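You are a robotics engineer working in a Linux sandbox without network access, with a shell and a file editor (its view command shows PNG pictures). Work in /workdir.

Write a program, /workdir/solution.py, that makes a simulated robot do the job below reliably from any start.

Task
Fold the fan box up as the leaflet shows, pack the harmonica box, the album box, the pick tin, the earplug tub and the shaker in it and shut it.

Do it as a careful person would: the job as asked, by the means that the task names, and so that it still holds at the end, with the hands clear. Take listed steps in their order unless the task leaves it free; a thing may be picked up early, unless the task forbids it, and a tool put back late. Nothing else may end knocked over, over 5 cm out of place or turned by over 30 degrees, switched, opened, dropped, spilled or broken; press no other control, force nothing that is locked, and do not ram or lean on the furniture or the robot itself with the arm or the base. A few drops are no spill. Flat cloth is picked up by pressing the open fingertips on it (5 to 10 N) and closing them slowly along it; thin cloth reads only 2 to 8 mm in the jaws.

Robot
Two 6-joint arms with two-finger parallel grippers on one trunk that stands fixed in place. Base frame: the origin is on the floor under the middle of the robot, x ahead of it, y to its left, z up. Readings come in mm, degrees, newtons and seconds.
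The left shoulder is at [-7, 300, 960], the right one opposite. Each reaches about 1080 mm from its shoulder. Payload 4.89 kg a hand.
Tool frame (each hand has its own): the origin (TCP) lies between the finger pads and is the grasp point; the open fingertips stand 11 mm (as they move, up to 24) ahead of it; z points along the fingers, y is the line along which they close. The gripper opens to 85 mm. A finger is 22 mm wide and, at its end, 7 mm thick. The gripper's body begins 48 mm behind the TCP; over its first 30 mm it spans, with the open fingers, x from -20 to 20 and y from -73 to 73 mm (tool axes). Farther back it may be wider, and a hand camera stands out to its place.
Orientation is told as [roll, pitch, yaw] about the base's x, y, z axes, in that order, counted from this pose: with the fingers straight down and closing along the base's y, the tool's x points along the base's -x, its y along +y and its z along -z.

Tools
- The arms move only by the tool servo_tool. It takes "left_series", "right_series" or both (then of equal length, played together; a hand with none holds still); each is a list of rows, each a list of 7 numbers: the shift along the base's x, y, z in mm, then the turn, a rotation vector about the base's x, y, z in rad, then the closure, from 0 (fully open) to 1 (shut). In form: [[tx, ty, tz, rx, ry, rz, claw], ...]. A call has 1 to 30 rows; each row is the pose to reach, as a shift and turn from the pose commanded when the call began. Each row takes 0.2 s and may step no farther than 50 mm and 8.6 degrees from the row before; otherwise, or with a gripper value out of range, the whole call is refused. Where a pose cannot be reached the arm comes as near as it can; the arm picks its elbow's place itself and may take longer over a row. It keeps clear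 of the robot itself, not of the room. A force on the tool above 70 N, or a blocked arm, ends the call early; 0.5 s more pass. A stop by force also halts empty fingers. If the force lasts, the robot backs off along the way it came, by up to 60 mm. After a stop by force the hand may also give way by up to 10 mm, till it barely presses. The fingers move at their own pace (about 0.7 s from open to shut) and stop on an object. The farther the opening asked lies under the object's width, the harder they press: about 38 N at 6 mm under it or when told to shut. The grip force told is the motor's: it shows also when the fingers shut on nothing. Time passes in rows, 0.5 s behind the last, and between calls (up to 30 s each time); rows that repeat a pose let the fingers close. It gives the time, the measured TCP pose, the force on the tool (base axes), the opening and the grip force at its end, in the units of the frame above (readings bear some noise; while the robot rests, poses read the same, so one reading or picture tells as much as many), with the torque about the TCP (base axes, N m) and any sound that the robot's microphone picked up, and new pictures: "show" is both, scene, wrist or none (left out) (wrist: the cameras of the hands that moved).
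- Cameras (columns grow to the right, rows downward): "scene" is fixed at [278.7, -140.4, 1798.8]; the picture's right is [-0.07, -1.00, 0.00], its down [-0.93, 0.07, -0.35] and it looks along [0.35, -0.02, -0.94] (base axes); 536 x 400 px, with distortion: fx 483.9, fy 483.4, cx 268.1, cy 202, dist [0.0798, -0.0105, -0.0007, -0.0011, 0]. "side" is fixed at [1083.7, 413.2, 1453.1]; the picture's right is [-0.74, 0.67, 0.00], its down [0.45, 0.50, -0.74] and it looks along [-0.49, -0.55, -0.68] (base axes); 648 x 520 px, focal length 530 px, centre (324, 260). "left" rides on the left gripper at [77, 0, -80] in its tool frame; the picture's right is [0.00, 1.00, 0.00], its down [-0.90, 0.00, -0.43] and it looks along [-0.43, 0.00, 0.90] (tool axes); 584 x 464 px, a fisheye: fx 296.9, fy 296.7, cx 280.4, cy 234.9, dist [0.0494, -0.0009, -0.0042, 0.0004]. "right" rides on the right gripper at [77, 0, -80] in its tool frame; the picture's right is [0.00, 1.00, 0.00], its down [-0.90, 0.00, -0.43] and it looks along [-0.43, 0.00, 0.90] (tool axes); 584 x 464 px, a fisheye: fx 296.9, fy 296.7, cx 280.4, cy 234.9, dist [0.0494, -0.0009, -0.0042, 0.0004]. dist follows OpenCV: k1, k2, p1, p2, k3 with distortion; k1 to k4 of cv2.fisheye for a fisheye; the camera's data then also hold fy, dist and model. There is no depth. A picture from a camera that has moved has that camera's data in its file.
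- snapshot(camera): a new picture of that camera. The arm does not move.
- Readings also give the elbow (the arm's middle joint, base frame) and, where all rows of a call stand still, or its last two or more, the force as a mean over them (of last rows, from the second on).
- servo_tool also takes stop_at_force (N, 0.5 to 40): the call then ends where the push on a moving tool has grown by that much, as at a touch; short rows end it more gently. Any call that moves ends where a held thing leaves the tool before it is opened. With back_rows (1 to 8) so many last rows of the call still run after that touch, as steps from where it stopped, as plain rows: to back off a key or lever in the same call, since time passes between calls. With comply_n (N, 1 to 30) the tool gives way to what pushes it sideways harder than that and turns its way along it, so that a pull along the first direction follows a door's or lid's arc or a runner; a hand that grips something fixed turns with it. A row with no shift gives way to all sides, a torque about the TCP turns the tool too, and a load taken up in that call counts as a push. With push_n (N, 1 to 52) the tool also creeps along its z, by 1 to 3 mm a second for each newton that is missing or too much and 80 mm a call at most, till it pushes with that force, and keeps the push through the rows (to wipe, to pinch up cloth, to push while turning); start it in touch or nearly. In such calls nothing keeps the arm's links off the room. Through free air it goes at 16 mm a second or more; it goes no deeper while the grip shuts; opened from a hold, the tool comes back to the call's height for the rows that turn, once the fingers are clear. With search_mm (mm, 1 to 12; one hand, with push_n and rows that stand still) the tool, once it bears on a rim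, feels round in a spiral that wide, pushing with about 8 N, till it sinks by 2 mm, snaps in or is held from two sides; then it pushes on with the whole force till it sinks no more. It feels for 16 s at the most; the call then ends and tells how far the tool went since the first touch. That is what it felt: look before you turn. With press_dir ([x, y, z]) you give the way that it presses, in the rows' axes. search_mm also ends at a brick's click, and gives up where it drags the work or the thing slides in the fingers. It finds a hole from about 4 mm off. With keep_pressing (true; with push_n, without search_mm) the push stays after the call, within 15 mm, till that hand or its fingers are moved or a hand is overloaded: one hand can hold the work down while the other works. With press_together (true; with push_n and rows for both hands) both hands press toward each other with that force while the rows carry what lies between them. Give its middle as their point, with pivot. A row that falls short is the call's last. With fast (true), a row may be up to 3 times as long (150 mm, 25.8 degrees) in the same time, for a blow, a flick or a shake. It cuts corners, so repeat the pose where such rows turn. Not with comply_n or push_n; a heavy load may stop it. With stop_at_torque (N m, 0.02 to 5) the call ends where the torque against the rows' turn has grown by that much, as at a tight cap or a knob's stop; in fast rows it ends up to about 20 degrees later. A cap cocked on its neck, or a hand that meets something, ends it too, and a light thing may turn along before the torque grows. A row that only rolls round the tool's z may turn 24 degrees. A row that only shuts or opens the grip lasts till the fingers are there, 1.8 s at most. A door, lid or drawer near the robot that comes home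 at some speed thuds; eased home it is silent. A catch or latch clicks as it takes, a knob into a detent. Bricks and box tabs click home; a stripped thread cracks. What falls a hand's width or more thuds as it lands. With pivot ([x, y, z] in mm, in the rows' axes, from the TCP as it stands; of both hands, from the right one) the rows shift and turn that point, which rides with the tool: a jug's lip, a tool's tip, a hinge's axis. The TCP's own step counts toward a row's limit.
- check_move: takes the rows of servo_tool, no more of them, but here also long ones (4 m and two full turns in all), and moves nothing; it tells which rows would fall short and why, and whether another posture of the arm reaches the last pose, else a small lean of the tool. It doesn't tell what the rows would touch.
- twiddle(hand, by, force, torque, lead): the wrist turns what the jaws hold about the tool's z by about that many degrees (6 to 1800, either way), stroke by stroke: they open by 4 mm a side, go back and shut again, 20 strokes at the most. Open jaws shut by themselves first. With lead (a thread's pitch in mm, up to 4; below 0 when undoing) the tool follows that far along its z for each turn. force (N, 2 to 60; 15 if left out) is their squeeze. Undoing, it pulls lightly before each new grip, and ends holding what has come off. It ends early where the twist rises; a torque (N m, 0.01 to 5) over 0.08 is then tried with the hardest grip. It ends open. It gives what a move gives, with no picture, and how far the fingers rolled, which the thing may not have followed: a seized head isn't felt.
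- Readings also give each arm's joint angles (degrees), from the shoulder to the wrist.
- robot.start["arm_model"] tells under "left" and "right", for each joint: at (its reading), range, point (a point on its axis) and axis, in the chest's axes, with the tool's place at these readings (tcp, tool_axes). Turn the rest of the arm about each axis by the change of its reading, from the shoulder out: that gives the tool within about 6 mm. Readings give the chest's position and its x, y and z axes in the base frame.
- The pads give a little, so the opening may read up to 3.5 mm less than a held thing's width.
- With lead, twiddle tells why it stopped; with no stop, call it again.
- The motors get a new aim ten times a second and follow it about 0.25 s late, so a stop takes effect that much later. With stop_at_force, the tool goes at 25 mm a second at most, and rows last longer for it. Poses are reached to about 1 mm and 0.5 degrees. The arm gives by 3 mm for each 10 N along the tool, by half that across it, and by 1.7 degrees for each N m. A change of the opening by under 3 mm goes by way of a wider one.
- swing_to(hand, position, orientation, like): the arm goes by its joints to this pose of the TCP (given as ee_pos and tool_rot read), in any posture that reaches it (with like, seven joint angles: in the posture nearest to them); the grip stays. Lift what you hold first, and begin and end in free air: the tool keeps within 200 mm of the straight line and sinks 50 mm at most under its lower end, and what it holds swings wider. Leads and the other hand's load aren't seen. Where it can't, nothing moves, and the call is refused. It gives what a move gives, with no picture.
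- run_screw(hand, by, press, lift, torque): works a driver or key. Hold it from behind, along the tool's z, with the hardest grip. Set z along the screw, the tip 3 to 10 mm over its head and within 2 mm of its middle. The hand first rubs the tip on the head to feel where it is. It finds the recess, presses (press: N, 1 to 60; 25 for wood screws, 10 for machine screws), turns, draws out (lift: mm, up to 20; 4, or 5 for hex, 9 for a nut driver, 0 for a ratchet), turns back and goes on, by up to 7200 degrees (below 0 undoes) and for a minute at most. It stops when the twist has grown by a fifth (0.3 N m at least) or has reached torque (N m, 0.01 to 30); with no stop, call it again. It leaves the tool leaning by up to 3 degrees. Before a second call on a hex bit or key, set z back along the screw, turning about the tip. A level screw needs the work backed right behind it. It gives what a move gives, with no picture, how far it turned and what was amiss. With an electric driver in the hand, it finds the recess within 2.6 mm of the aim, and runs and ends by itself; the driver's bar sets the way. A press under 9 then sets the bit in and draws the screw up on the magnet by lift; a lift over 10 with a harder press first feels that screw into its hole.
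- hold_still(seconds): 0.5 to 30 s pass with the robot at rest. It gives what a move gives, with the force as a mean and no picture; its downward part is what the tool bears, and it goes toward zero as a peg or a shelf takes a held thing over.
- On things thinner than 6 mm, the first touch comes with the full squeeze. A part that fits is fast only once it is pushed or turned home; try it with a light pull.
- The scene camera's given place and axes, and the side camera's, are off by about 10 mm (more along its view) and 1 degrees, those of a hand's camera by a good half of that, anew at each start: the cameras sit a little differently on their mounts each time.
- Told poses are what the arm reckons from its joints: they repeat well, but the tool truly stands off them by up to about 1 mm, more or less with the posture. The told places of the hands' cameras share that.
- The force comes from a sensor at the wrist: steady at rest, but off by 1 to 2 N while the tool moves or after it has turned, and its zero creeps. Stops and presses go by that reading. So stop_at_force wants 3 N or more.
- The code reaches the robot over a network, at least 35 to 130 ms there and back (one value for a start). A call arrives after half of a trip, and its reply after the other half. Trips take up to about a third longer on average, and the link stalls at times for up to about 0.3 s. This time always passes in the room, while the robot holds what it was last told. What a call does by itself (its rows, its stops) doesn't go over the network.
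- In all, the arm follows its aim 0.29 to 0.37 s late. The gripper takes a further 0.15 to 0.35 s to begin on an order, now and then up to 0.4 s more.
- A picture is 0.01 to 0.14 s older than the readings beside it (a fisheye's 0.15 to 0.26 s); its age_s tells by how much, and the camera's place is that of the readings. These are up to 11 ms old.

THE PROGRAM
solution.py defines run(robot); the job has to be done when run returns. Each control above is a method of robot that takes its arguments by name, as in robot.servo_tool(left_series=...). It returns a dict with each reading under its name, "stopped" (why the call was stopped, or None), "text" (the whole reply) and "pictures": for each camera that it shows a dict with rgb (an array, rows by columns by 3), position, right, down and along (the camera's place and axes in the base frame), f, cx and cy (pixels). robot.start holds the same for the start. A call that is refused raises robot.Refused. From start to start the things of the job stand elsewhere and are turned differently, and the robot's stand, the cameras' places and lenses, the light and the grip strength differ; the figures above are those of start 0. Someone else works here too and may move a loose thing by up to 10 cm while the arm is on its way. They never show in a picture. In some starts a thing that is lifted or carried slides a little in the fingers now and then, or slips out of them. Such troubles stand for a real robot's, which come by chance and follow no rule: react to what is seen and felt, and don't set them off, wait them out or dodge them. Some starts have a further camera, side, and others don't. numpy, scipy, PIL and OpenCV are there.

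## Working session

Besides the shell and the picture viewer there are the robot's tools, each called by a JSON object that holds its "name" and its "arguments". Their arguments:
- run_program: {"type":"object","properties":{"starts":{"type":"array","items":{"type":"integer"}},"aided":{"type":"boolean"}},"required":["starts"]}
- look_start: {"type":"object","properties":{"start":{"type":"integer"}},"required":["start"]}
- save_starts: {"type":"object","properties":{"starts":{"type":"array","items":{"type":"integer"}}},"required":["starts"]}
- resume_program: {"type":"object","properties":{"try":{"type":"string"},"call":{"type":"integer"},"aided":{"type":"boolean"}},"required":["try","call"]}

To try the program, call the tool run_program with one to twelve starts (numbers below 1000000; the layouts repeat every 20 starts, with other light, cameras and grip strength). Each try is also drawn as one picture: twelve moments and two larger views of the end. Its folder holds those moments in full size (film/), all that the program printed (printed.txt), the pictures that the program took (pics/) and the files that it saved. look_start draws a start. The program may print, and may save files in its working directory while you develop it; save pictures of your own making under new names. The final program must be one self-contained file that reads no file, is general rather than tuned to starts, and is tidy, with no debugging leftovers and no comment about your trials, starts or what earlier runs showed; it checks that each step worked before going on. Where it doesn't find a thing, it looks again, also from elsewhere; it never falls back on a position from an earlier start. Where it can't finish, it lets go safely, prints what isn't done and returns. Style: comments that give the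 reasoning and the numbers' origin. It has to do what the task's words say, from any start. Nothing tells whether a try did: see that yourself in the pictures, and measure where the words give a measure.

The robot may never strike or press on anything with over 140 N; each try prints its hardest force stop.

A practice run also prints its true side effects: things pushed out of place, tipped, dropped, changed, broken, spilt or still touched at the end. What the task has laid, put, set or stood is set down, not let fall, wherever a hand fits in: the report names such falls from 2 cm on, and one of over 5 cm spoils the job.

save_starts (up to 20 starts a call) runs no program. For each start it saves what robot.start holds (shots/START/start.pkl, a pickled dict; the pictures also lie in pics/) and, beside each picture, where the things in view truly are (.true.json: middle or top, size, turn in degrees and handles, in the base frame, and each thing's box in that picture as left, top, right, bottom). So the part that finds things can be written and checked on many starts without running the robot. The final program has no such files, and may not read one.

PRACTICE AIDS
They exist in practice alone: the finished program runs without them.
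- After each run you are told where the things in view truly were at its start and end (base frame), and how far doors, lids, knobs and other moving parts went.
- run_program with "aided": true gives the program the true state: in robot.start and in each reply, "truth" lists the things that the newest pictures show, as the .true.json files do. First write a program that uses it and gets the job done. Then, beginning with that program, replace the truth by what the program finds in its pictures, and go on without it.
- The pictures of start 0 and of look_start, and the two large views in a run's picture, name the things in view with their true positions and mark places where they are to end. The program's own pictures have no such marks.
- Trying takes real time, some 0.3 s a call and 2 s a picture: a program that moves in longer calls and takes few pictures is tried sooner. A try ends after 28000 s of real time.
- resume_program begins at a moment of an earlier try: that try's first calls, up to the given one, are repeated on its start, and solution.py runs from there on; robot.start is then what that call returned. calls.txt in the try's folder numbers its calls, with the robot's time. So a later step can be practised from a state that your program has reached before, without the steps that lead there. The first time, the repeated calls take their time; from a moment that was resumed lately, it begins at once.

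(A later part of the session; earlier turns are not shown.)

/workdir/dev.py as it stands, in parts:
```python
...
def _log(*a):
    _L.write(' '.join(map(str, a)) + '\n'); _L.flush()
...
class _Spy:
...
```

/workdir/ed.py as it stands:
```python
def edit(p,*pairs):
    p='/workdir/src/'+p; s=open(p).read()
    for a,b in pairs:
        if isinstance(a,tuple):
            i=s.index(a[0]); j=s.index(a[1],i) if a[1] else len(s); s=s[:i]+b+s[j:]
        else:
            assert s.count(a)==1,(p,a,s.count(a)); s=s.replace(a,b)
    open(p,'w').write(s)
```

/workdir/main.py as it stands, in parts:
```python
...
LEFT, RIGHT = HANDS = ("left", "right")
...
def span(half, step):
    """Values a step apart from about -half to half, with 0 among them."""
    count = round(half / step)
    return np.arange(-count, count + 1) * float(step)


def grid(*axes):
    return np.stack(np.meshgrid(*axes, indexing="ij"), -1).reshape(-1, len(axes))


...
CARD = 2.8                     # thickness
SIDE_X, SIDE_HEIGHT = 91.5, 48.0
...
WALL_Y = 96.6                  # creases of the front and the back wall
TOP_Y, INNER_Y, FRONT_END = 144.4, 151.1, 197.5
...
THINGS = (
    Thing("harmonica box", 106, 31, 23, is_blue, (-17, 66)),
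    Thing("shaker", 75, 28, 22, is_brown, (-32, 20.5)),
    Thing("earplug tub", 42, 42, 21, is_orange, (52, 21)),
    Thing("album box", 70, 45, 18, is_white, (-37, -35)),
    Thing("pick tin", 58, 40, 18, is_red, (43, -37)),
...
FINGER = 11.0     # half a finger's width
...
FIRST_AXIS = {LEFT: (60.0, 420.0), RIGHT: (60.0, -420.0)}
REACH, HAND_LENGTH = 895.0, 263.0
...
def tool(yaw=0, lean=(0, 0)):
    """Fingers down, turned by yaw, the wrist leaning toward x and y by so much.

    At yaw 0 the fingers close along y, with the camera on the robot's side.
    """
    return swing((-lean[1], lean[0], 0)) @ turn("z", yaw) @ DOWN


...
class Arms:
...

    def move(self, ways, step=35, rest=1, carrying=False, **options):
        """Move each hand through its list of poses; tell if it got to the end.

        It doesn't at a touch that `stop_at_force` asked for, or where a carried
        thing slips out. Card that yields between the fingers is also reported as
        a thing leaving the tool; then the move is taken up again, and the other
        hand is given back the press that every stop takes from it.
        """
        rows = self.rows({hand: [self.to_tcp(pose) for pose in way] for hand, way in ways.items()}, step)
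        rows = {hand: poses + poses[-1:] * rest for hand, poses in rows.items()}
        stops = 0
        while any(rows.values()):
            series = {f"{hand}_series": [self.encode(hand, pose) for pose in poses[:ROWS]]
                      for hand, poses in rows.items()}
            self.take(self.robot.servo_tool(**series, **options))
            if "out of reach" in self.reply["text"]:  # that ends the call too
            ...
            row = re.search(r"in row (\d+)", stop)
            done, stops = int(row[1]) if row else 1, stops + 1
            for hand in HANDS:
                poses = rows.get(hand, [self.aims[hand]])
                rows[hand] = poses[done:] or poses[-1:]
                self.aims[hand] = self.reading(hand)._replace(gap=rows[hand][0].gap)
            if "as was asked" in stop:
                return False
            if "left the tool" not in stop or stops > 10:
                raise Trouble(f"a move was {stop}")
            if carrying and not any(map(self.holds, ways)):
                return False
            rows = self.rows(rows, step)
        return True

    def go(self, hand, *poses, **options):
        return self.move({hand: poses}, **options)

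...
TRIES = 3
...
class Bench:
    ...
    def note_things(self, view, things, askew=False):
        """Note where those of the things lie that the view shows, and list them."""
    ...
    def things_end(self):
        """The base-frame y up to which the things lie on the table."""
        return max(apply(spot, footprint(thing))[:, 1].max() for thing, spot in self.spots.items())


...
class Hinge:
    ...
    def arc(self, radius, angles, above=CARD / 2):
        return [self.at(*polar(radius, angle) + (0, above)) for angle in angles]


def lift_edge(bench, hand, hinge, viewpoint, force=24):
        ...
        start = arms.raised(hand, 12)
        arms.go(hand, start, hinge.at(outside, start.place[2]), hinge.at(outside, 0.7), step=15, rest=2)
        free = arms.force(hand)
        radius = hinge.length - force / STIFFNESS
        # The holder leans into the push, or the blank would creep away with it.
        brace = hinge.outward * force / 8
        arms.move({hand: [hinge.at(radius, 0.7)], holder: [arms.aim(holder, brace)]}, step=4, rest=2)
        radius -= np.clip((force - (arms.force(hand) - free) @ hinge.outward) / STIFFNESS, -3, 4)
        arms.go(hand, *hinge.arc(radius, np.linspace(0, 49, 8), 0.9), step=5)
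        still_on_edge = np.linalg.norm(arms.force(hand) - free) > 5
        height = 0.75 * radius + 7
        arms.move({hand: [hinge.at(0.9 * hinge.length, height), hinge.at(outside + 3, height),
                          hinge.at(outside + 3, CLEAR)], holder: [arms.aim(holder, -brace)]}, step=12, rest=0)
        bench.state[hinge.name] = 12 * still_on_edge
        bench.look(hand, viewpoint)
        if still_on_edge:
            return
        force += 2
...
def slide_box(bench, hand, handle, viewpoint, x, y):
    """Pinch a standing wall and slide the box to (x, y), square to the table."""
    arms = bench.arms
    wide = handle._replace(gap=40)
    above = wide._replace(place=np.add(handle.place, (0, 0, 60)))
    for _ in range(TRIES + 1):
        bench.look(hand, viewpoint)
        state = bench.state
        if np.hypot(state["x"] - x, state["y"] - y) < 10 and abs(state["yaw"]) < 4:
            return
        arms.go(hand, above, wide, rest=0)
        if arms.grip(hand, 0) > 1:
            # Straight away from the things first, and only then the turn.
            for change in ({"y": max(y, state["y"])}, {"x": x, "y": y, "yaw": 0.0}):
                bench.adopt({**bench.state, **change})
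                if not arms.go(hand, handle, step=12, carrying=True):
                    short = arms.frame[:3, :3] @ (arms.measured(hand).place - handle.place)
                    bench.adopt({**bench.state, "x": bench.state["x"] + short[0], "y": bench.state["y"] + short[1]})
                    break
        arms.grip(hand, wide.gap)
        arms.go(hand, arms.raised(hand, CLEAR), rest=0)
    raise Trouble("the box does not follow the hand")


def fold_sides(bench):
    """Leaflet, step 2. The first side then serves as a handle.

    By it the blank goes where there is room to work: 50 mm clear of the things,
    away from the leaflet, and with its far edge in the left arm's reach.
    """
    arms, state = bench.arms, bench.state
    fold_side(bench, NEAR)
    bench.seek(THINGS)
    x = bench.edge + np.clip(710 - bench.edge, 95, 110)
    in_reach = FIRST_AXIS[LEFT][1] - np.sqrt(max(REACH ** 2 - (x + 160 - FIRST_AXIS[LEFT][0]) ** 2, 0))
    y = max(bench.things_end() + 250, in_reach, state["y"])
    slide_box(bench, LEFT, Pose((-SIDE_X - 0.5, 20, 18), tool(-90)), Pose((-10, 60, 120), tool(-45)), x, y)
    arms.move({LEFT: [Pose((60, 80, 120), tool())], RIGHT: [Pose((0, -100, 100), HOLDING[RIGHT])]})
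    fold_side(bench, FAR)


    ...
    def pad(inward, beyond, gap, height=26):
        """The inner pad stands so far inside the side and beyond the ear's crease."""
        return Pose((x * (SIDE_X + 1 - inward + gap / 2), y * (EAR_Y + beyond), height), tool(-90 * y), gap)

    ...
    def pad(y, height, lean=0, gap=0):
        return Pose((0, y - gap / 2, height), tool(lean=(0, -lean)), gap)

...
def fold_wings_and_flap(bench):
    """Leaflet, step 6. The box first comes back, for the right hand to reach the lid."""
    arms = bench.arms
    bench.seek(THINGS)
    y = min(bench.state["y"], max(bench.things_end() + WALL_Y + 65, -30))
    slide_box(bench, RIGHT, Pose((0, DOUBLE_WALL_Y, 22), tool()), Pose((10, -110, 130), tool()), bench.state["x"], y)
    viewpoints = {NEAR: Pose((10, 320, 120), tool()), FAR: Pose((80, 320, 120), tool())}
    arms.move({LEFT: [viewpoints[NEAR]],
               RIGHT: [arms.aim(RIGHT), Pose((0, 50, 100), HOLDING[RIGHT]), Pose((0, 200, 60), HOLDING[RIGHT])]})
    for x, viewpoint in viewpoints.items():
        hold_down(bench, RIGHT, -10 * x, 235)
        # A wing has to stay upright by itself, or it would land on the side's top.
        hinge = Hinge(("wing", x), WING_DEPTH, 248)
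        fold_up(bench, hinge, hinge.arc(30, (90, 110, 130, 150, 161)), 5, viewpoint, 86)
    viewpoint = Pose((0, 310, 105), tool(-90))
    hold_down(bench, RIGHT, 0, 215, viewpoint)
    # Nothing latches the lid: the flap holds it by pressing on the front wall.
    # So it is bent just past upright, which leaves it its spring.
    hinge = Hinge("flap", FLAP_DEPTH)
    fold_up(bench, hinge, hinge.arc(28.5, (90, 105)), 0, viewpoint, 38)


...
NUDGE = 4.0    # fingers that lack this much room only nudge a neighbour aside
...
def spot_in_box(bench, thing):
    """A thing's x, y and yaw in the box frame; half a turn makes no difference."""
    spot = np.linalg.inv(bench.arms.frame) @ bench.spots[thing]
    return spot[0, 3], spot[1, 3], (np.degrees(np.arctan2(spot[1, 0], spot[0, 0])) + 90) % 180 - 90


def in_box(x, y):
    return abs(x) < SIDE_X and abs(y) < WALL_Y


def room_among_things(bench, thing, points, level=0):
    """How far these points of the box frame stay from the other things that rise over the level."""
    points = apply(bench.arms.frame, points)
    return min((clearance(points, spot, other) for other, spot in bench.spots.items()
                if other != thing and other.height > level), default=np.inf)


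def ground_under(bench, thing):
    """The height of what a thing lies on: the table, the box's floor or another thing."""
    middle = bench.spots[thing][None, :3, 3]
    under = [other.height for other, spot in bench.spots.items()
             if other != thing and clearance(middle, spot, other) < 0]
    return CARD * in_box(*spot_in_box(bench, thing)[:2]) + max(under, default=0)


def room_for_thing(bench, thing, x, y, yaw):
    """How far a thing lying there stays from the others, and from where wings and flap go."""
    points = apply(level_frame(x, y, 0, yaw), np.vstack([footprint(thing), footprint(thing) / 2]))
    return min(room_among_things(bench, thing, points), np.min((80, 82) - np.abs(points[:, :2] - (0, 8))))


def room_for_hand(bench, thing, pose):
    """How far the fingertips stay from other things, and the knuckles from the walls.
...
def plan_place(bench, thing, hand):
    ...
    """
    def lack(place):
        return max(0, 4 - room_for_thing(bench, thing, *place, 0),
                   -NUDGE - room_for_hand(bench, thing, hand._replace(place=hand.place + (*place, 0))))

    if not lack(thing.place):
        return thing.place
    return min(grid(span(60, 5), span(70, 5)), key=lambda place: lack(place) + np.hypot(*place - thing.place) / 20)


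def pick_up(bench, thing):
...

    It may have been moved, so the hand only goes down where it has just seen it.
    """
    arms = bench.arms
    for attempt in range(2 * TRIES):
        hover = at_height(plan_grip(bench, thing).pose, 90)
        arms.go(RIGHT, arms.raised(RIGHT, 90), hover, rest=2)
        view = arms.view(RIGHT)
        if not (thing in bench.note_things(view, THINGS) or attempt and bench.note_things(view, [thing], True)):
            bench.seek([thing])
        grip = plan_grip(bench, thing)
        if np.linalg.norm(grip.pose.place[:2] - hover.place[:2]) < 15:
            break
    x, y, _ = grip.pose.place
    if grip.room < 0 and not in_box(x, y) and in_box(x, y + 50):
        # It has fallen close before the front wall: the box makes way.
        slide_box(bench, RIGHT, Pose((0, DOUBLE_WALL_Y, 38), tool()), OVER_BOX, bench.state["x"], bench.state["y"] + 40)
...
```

```bash
cd /workdir && cat > /tmp/e.py <<'E'
from ed import edit
edit('4_arms.py',
('''        It doesn't at a touch that `stop_at_force` asked for, or where a carried
        thing slips out. Card that yields between the fingers is also reported as
        a thing leaving the tool; then the move is taken up again, and the other
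        hand is given back the press that every stop takes from it.
''','''        It doesn't at a touch that `stop_at_force` asked for, or where a carried
        thing slips out. After a harmless stop the move is taken up again, and
        both hands are given back the press that every stop takes from them.
'''),
('''            if "left the tool" not in stop or stops > 10:
''','''            if stops > self.stops_allowed(stop, rows):
'''),
('''    def move(self, ways,''','''    def stops_allowed(self, stop, rows):
        """How often a move with these rows left may be stopped for this reason.

        Card that yields between the fingers is reported as a thing leaving the
        tool. A press may peak over the force limit; such a hand is within 25 mm
        (70 N) of its aim, whereas one that has run into something is not.
        """
        hand = RIGHT if "right hand" in stop else LEFT
        pressing = np.linalg.norm(rows[hand][-1].place - self.aims[hand].place) < 25
        return 10 if "left the tool" in stop else int("limit" in stop and pressing)

    def move(self, ways,'''))
edit('7_pack.py',
('''def room_among_things(''','''def lies_in_box(bench, thing):
    return in_box(*spot_in_box(bench, thing)[:2])


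def room_among_things('''),
('''CARD * in_box(*spot_in_box(bench, thing)[:2]) +''','''CARD * lies_in_box(bench, thing) +'''),
('''    def lack(place):
        return max(0, 4 - room_for_thing(bench, thing, *place, 0),
                   -NUDGE - room_for_hand(bench, thing, hand._replace(place=hand.place + (*place, 0))))

    if not lack(thing.place):
        return thing.place
    return min(grid(span(60, 5), span(70, 5)), key=lambda place: lack(place) + np.hypot(*place - thing.place) / 20)
''','''    def lack(place, finger_room):
        return max(0, 4 - room_for_thing(bench, thing, *place, 0),
                   finger_room - room_for_hand(bench, thing, hand._replace(place=hand.place + (*place, 0))))

    if not lack(thing.place, -NUDGE):
        return thing.place
    return min(grid(span(60, 5), span(70, 5)), key=lambda place: lack(place, 2) + np.hypot(*place - thing.place) / 20)
'''),
('''    arms = bench.arms
    for attempt in range(2 * TRIES):
        hover''','''    arms = bench.arms
    # The front wall hides too much of the things on its other side to measure them.
    nearby = [other for other in THINGS if lies_in_box(bench, other) == lies_in_box(bench, thing)]
    for attempt in range(2 * TRIES):
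        hover'''),
('''thing in bench.note_things(view, THINGS) or attempt''','''thing in bench.note_things(view, nearby) or attempt'''))
edit('6_fold.py',
('''        arms.go(hand, *hinge.arc(radius, np.linspace(0, 49, 8), 0.9), step=5)
''','''        # Bent by some 45 degrees, the crease keeps 17: that lets a fingertip under.
        arms.go(hand, *hinge.arc(radius, np.linspace(0, 49, 8), 0.9), step=5)
'''),
('''    By it the blank goes where there is room to work: 50 mm clear of the things,
    away from the leaflet, and with its far edge in the left arm's reach.
    """
''','''    By it the blank goes where there is room to work: away from the leaflet, 50 mm
    clear of the things, and with its far edge in the left arm's reach.
    """
'''),
('''    x = bench.edge + np.clip(710 - bench.edge, 95, 110)
    in_reach = FIRST_AXIS[LEFT][1] - np.sqrt(max(REACH ** 2 - (x + 160 - FIRST_AXIS[LEFT][0]) ** 2, 0))
    y = max(bench.things_end() + 250, in_reach, state["y"])
''','''    # The floor ends 18 mm from the table's edge; where reach runs short, only 4.
    x = np.clip(710, bench.edge + SIDE_X + 4, bench.edge + SIDE_X + 18)
    finger = x + SIDE_X + SIDE_HEIGHT + 9 + FINGER
    in_reach = FIRST_AXIS[LEFT][1] - np.sqrt(max(REACH ** 2 - (finger - FIRST_AXIS[LEFT][0]) ** 2, 0))
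    y = max(bench.things_end() + 50 + FRONT_END + CARD, in_reach, state["y"])
'''),
('''    y = min(bench.state["y"], max(bench.things_end() + WALL_Y + 65, -30))
''','''    # 65 mm stay between wall and things for the open hand. The right arm
    # reaches the lid with ease once the box is 30 mm right of the robot's middle.
    y = min(bench.state["y"], max(bench.things_end() + WALL_Y + 65, -30))
'''))
E
python3 /tmp/e.py 2>&1 || PYTHONPATH=. python3 /tmp/e.py
cat > exp/peak.py <<'E'

# force a real overload of the holding hand in some moves
_seenk = {}
_ga = _Spy.__getattr__
def _g(s, name):
    call = _ga(s, name)
    if name != 'servo_tool': return call
    def f(**k):
        import sys
        fr = sys._getframe(1)
        while fr.f_code.co_name in ('move', '_m', 'go', 'grip', 'look'): fr = fr.f_back
        key = fr.f_code.co_name, fr.f_lineno
        _seenk[key] = _seenk.get(key, 0) + 1
        src = open(__file__).read().split('\n')[fr.f_lineno - 1] if '__file__' in globals() else ''
        hold = [h for h in HANDS if s.last.get(h + '_contact_force', [0, 0, 0])[2] > 28] if 'last' in s.__dict__ else []
        want = ('holder, brace' in src and _seenk[key] == 1) or ('linspace(0, 49' in src and _seenk[key] in (2, 4)) or ('*rise, *bend' in src and _seenk[key] == 2) or ('pad(0, 42, 0)' in src and _seenk[key] == 1)
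        if want and hold:
            h = hold[0]; n = len(k.get('left_series') or k.get('right_series'))
            rows = [list(r) for r in k.get(h + '_series') or [[0, 0, 0, 0, 0, 0, 1]] * n]
            for i in range(n): rows[i][2] -= min(6 * max(0, i - n // 2 + 3), 24)
            k[h + '_series'] = rows; _log('   INJECT peak', key, h)
        s.last = call(**k); return s.last
    return f
_Spy.__getattr__ = _g
STEPS = STEPS[:4]
E
./build dev.py exp/peak.py; git diff --stat 2>/dev/null; grep -n "stops_allowed" main.py
```

```text
637:    def stops_allowed(self, stop, rows):
680:            if stops > self.stops_allowed(stop, rows):
```

{"name": "run_program", "arguments": {"starts": [532,529], "aided": true}}

```text
start 532: the program ran to its end; ended at 321 s after 143 calls; force stops 5, the hardest at 84 N; side effects: none; picture: runs/043_start532/film.png
truly, at the start (base frame, mm): fan box middle [789.0, -48.0, 741.0], turned -8.0 degrees; harmonica box middle [849.0, -438.0, 751.0], turned 178.0 degrees; fan box inside top [789.0, -46.0, 743.0], turned -8.0 degrees; album box middle [754.0, -318.0, 749.0], turned 85.0 degrees; pick tin middle [672.0, -298.0, 749.0], turned -51.0 degrees; earplug tub middle [858.0, -294.0, 750.0], turned -162.0 degrees; shaker middle [715.0, -450.0, 751.0], turned 136.0 degrees; fan box left side middle [675.0, -31.0, 741.0], turned to 0.0 degrees (shut 90.0, open 0.0); fan box left back ear middle [692.0, 88.0, 741.0], turned to 0.0 degrees (shut 90.0, open 0.0); fan box left front ear middle [657.0, -153.0, 741.0], turned to -0.0 degrees (shut 90.0, open 0.0); fan box back wall middle [806.0, 72.0, 741.0], turned to -0.0 degrees (shut 90.0, open 0.0); fan box left lid wing middle [719.0, 204.0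, 741.0], turned to 0.0 degrees (shut 90.0, open 0.0); fan box front wall middle [772.0, -168.0, 741.0], turned to -0.0 degrees (shut 90.0, open 0.0); fan box wall top middle [768.0, -195.0, 741.0], turned to -0.0 degrees (shut 90.0, open 0.0); fan box lid middle [823.0, 186.0, 741.0], turned to 0.0 degrees (shut 90.0, open 0.0); fan box inner wall middle [764.0, -221.0, 741.0], turned to 0.0 degrees (shut 90.0, open 0.0)
truly, at the end (base frame, mm): fan box middle [706.0, 35.0, 742.0], turned 1.0 degrees; harmonica box middle [849.0, -438.0, 751.0], turned 178.0 degrees; fan box inside top [706.0, 37.0, 743.0], turned 1.0 degrees; album box middle [754.0, -318.0, 749.0], turned 85.0 degrees; pick tin middle [672.0, -298.0, 749.0], turned -51.0 degrees; earplug tub middle [858.0, -294.0, 750.0], turned -162.0 degrees; shaker middle [715.0, -450.0, 751.0], turned 136.0 degrees; fan box right front ear middle [771.0, -57.0, 766.0], turned to 89.6 degrees (shut 90.0, open 0.0); fan box wall top middle [708.0, -59.0, 790.0], turned to 88.0 degrees (shut 90.0, open 0.0); fan box inner wall middle [708.0, -55.0, 766.0], turned to 91.1 degrees (shut 90.0, open 0.0); fan box front wall middle [708.0, -62.0, 766.0], turned to 89.4 degrees (shut 90.0, open 0.0); fan box right side middle [798.0, 37.0, 766.0], turned to 89.2 degrees (shut 90.0, open 0.0); fan box left front ear middle [646.0, -60.0, 766.0], turned to 89.6 degrees (shut 90.0, open 0.0); fan box lid middle [701.0, 271.0, 741.0], turned to 0.1 degrees (shut 90.0, open 0.0); fan box left lid wing middle [595.0, 272.0, 742.0], turned to 0.0 degrees (shut 90.0, open 0.0); fan box lid flap middle [698.0, 382.0, 742.0], turned to 0.0 degrees (shut 90.0, open 0.0)
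truly, parts that move: fan box left side turns from 90 (shut) to 0 (open) degrees: 0 at the start, 0 to 157.6 on the way, 89.2 at the end; fan box left back ear turns from 90 (shut) to 0 (open) degrees: 0 at the start, -68.4 to 161.8 on the way, 92.7 at the end; fan box left front ear turns from 90 (shut) to 0 (open) degrees: -0 at the start, -68.4 to 162.4 on the way, 89.6 at the end; fan box back wall turns from 90 (shut) to 0 (open) degrees: -0 at the start, -0.4 to 1 on the way, 0.4 at the end; fan box left lid wing turns from 90 (shut) to 0 (open) degrees: 0 at the start, 0 to 0 on the way, 0 at the end; fan box front wall turns from 90 (shut) to 0 (open) degrees: -0 at the start, -0.1 to 90.6 on the way, 89.4 at the end; fan box wall top turns from 90 (shut) to 0 (open) degrees: -0 at the start, -0 to 89.4 on the way, 88 at the end; fan box lid turns from 90 (shut) to 0 (open) degrees: 0 at the start, 0 to 0.2 on the way, 0.1 at the end
The fan box is folded, packed and shut.

start 529: the program ran to its end; ended at 337 s after 143 calls; force stops 5, the hardest at 85 N; side effects: none; picture: runs/043_start529/film.png
truly, at the start (base frame, mm): fan box middle [541.0, -44.0, 741.0], turned -2.0 degrees; harmonica box middle [447.0, -297.0, 751.0], turned 11.0 degrees; fan box inside top [541.0, -42.0, 743.0], turned -2.0 degrees; album box middle [617.0, -437.0, 749.0], turned 7.0 degrees; pick tin middle [487.0, -365.0, 749.0], turned -3.0 degrees; earplug tub middle [423.0, -482.0, 750.0], turned -5.0 degrees; shaker middle [636.0, -288.0, 751.0], turned -133.0 degrees; fan box right side middle [656.0, -49.0, 741.0], turned to 0.0 degrees (shut 90.0, open 0.0); fan box front wall middle [536.0, -165.0, 741.0], turned to -0.0 degrees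 (shut 90.0, open 0.0); fan box left side middle [425.0, -39.0, 741.0], turned to 0.0 degrees (shut 90.0, open 0.0); fan box back wall middle [546.0, 77.0, 741.0], turned to -0.0 degrees (shut 90.0, open 0.0); fan box wall top middle [534.0, -192.0, 741.0], turned to -0.0 degrees (shut 90.0, open 0.0); fan box right front ear middle [651.0, -171.0, 741.0], turned to -0.0 degrees (shut 90.0, open 0.0); fan box inner wall middle [533.0, -219.0, 741.0], turned to 0.0 degrees (shut 90.0, open 0.0); fan box right back ear middle [661.0, 71.0, 741.0], turned to 0.0 degrees (shut 90.0, open 0.0); fan box left front ear middle [420.0, -161.0, 741.0], turned to -0.0 degrees (shut 90.0, open 0.0)
truly, at the end (base frame, mm): fan box middle [470.0, -6.0, 742.0], turned 0.0 degrees; harmonica box middle [447.0, -297.0, 751.0], turned 11.0 degrees; fan box inside top [470.0, -4.0, 743.0], turned 0.0 degrees; album box middle [617.0, -437.0, 749.0], turned 7.0 degrees; pick tin middle [487.0, -365.0, 749.0], turned -3.0 degrees; earplug tub middle [423.0, -482.0, 750.0], turned -5.0 degrees; shaker middle [636.0, -288.0, 751.0], turned -133.0 degrees; fan box right front ear middle [534.0, -99.0, 766.0], turned to 89.6 degrees (shut 90.0, open 0.0); fan box wall top middle [471.0, -99.0, 790.0], turned to 89.0 degrees (shut 90.0, open 0.0); fan box inner wall middle [471.0, -96.0, 766.0], turned to 90.1 degrees (shut 90.0, open 0.0); fan box front wall middle [471.0, -103.0, 766.0], turned to 89.4 degrees (shut 90.0, open 0.0); fan box right side middle [562.0, -5.0, 766.0], turned to 89.3 degrees (shut 90.0, open 0.0); fan box left front ear middle [408.0, -100.0, 766.0], turned to 89.6 degrees (shut 90.0, open 0.0); fan box lid middle [469.0, 230.0, 741.0], turned to 0.0 degrees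 (shut 90.0, open 0.0); fan box left lid wing middle [363.0, 233.0, 741.0], turned to 0.0 degrees (shut 90.0, open 0.0); fan box lid flap middle [468.0, 341.0, 742.0], turned to 0.0 degrees (shut 90.0, open 0.0)
truly, parts that move: fan box right side turns from 90 (shut) to 0 (open) degrees: 0 at the start, 0 to 155.9 on the way, 89.3 at the end; fan box front wall turns from 90 (shut) to 0 (open) degrees: -0 at the start, -0.1 to 90.6 on the way, 89.4 at the end; fan box left side turns from 90 (shut) to 0 (open) degrees: 0 at the start, 0 to 158.1 on the way, 89.3 at the end; fan box back wall turns from 90 (shut) to 0 (open) degrees: -0 at the start, -0.3 to 0.5 on the way, 0.4 at the end; fan box wall top turns from 90 (shut) to 0 (open) degrees: -0 at the start, -0 to 90.5 on the way, 89 at the end; fan box right front ear turns from 90 (shut) to 0 (open) degrees: -0 at the start, -62.6 to 163.5 on the way, 89.6 at the end; fan box inner wall turns from 90 (shut) to 0 (open) degrees: 0 at the start, 0 to 127.9 on the way, 90.1 at the end; fan box right back ear turns from 90 (shut) to 0 (open) degrees: 0 at the start, -62.6 to 161.6 on the way, 90.9 at the end
The fan box is folded, packed and shut.
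```

```bash
cd /workdir && grep -A3 INJECT runs/043_start529/log.txt | grep -v "stops so far: [0-9], the hardest at [0-9]* N'\]" | cut -c1-210 | head -24; ./build; cp main.py exp/main_044.py; awk 'length>120' solution.py; wc solution.py; python3 -m pyflakes solution.py 2>&1 | head
```

```text
   INJECT peak ('lift_edge', 913) right
   ! 23 ['stops so far: 1, the hardest at 85 N', 'stopped in row 5 (right hand): the force on the tool passed its limit at 85 N (the readings are from after the stop); the commanded pose is now the measured one
24 t=40 lift_edge:913 L[-148.5    9.8   -0.4] g0 F[-15.1  -2.3   2. ] R[ 12.2 -11.2   3.6] g1 F[ 2.8 -6.5 42.1] |  box[543, -43, 741] -3
--
   INJECT peak ('lift_edge', 916) right
   ! 57 ['stops so far: 2, the hardest at 85 N', 'stopped in row 6 (right hand): the force on the tool passed its limit at 80 N (the readings are from after the stop); the commanded pose is now the measured one
58 t=117 lift_edge:916 L[128.1   9.2  29.8] g0 F[0.3 0.1 0.2] R[ -8.6 -10.7   3.9] g0 F[-11.3  -3.9  37.4] | LS=90 RS=7 LFE=-39 box[475, -1, 741] 0
--
   INJECT peak ('lift_edge', 916) right
   ! 64 ['stops so far: 3, the hardest at 85 N', 'stopped in row 6 (right hand): the force on the tool passed its limit at 82 N (the readings are from after the stop); the commanded pose is now the measured one
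65 t=132 lift_edge:916 L[124.5  10.   28. ] g0 F[-0.1  0.9  0. ] R[-10.  -10.6   3.6] g1 F[-9.2 -1.3 37.6] | LS=90 RS=10 LFE=-39 box[472, -1, 741] 0
--
   INJECT peak ('fold_up', 941) right
   ! 76 ['stops so far: 4, the hardest at 85 N', 'stopped in row 11 (right hand): the force on the tool passed its limit at 85 N (the readings are from after the stop); the commanded pose is now the measured on
77 t=157 fold_up:941 L[73.2  9.7 21.1] g0 F[12.2  0.7 17. ] R[ -3.9 -10.4   4. ] g0 F[ 0.   4.4 34.3] | LS=90 RS=146 LFE=-39 RFE=-22 RBE=-22 box[471, -1, 741] 0
--
   INJECT peak ('fold_ear', 1013) right
   ! 87 ['stops so far: 5, the hardest at 85 N', 'stopped in row 14 (right hand): the force on the tool passed its limit at 82 N (the readings are from after the stop); the commanded pose is now the measured on
88 t=188 fold_ear:1013 L[109.   64.9  27. ] g70 F[-1.4  1.3  1.7] R[  3.3 -44.5   3.5] g1 F[-3.6 -4.4 36.7] | LS=90 RS=83 LFE=-39 RFE=-33 RBE=152 box[469, -7, 741] 0
 1493  9286 71009 solution.py
python3.13: No module named pyflakes
```

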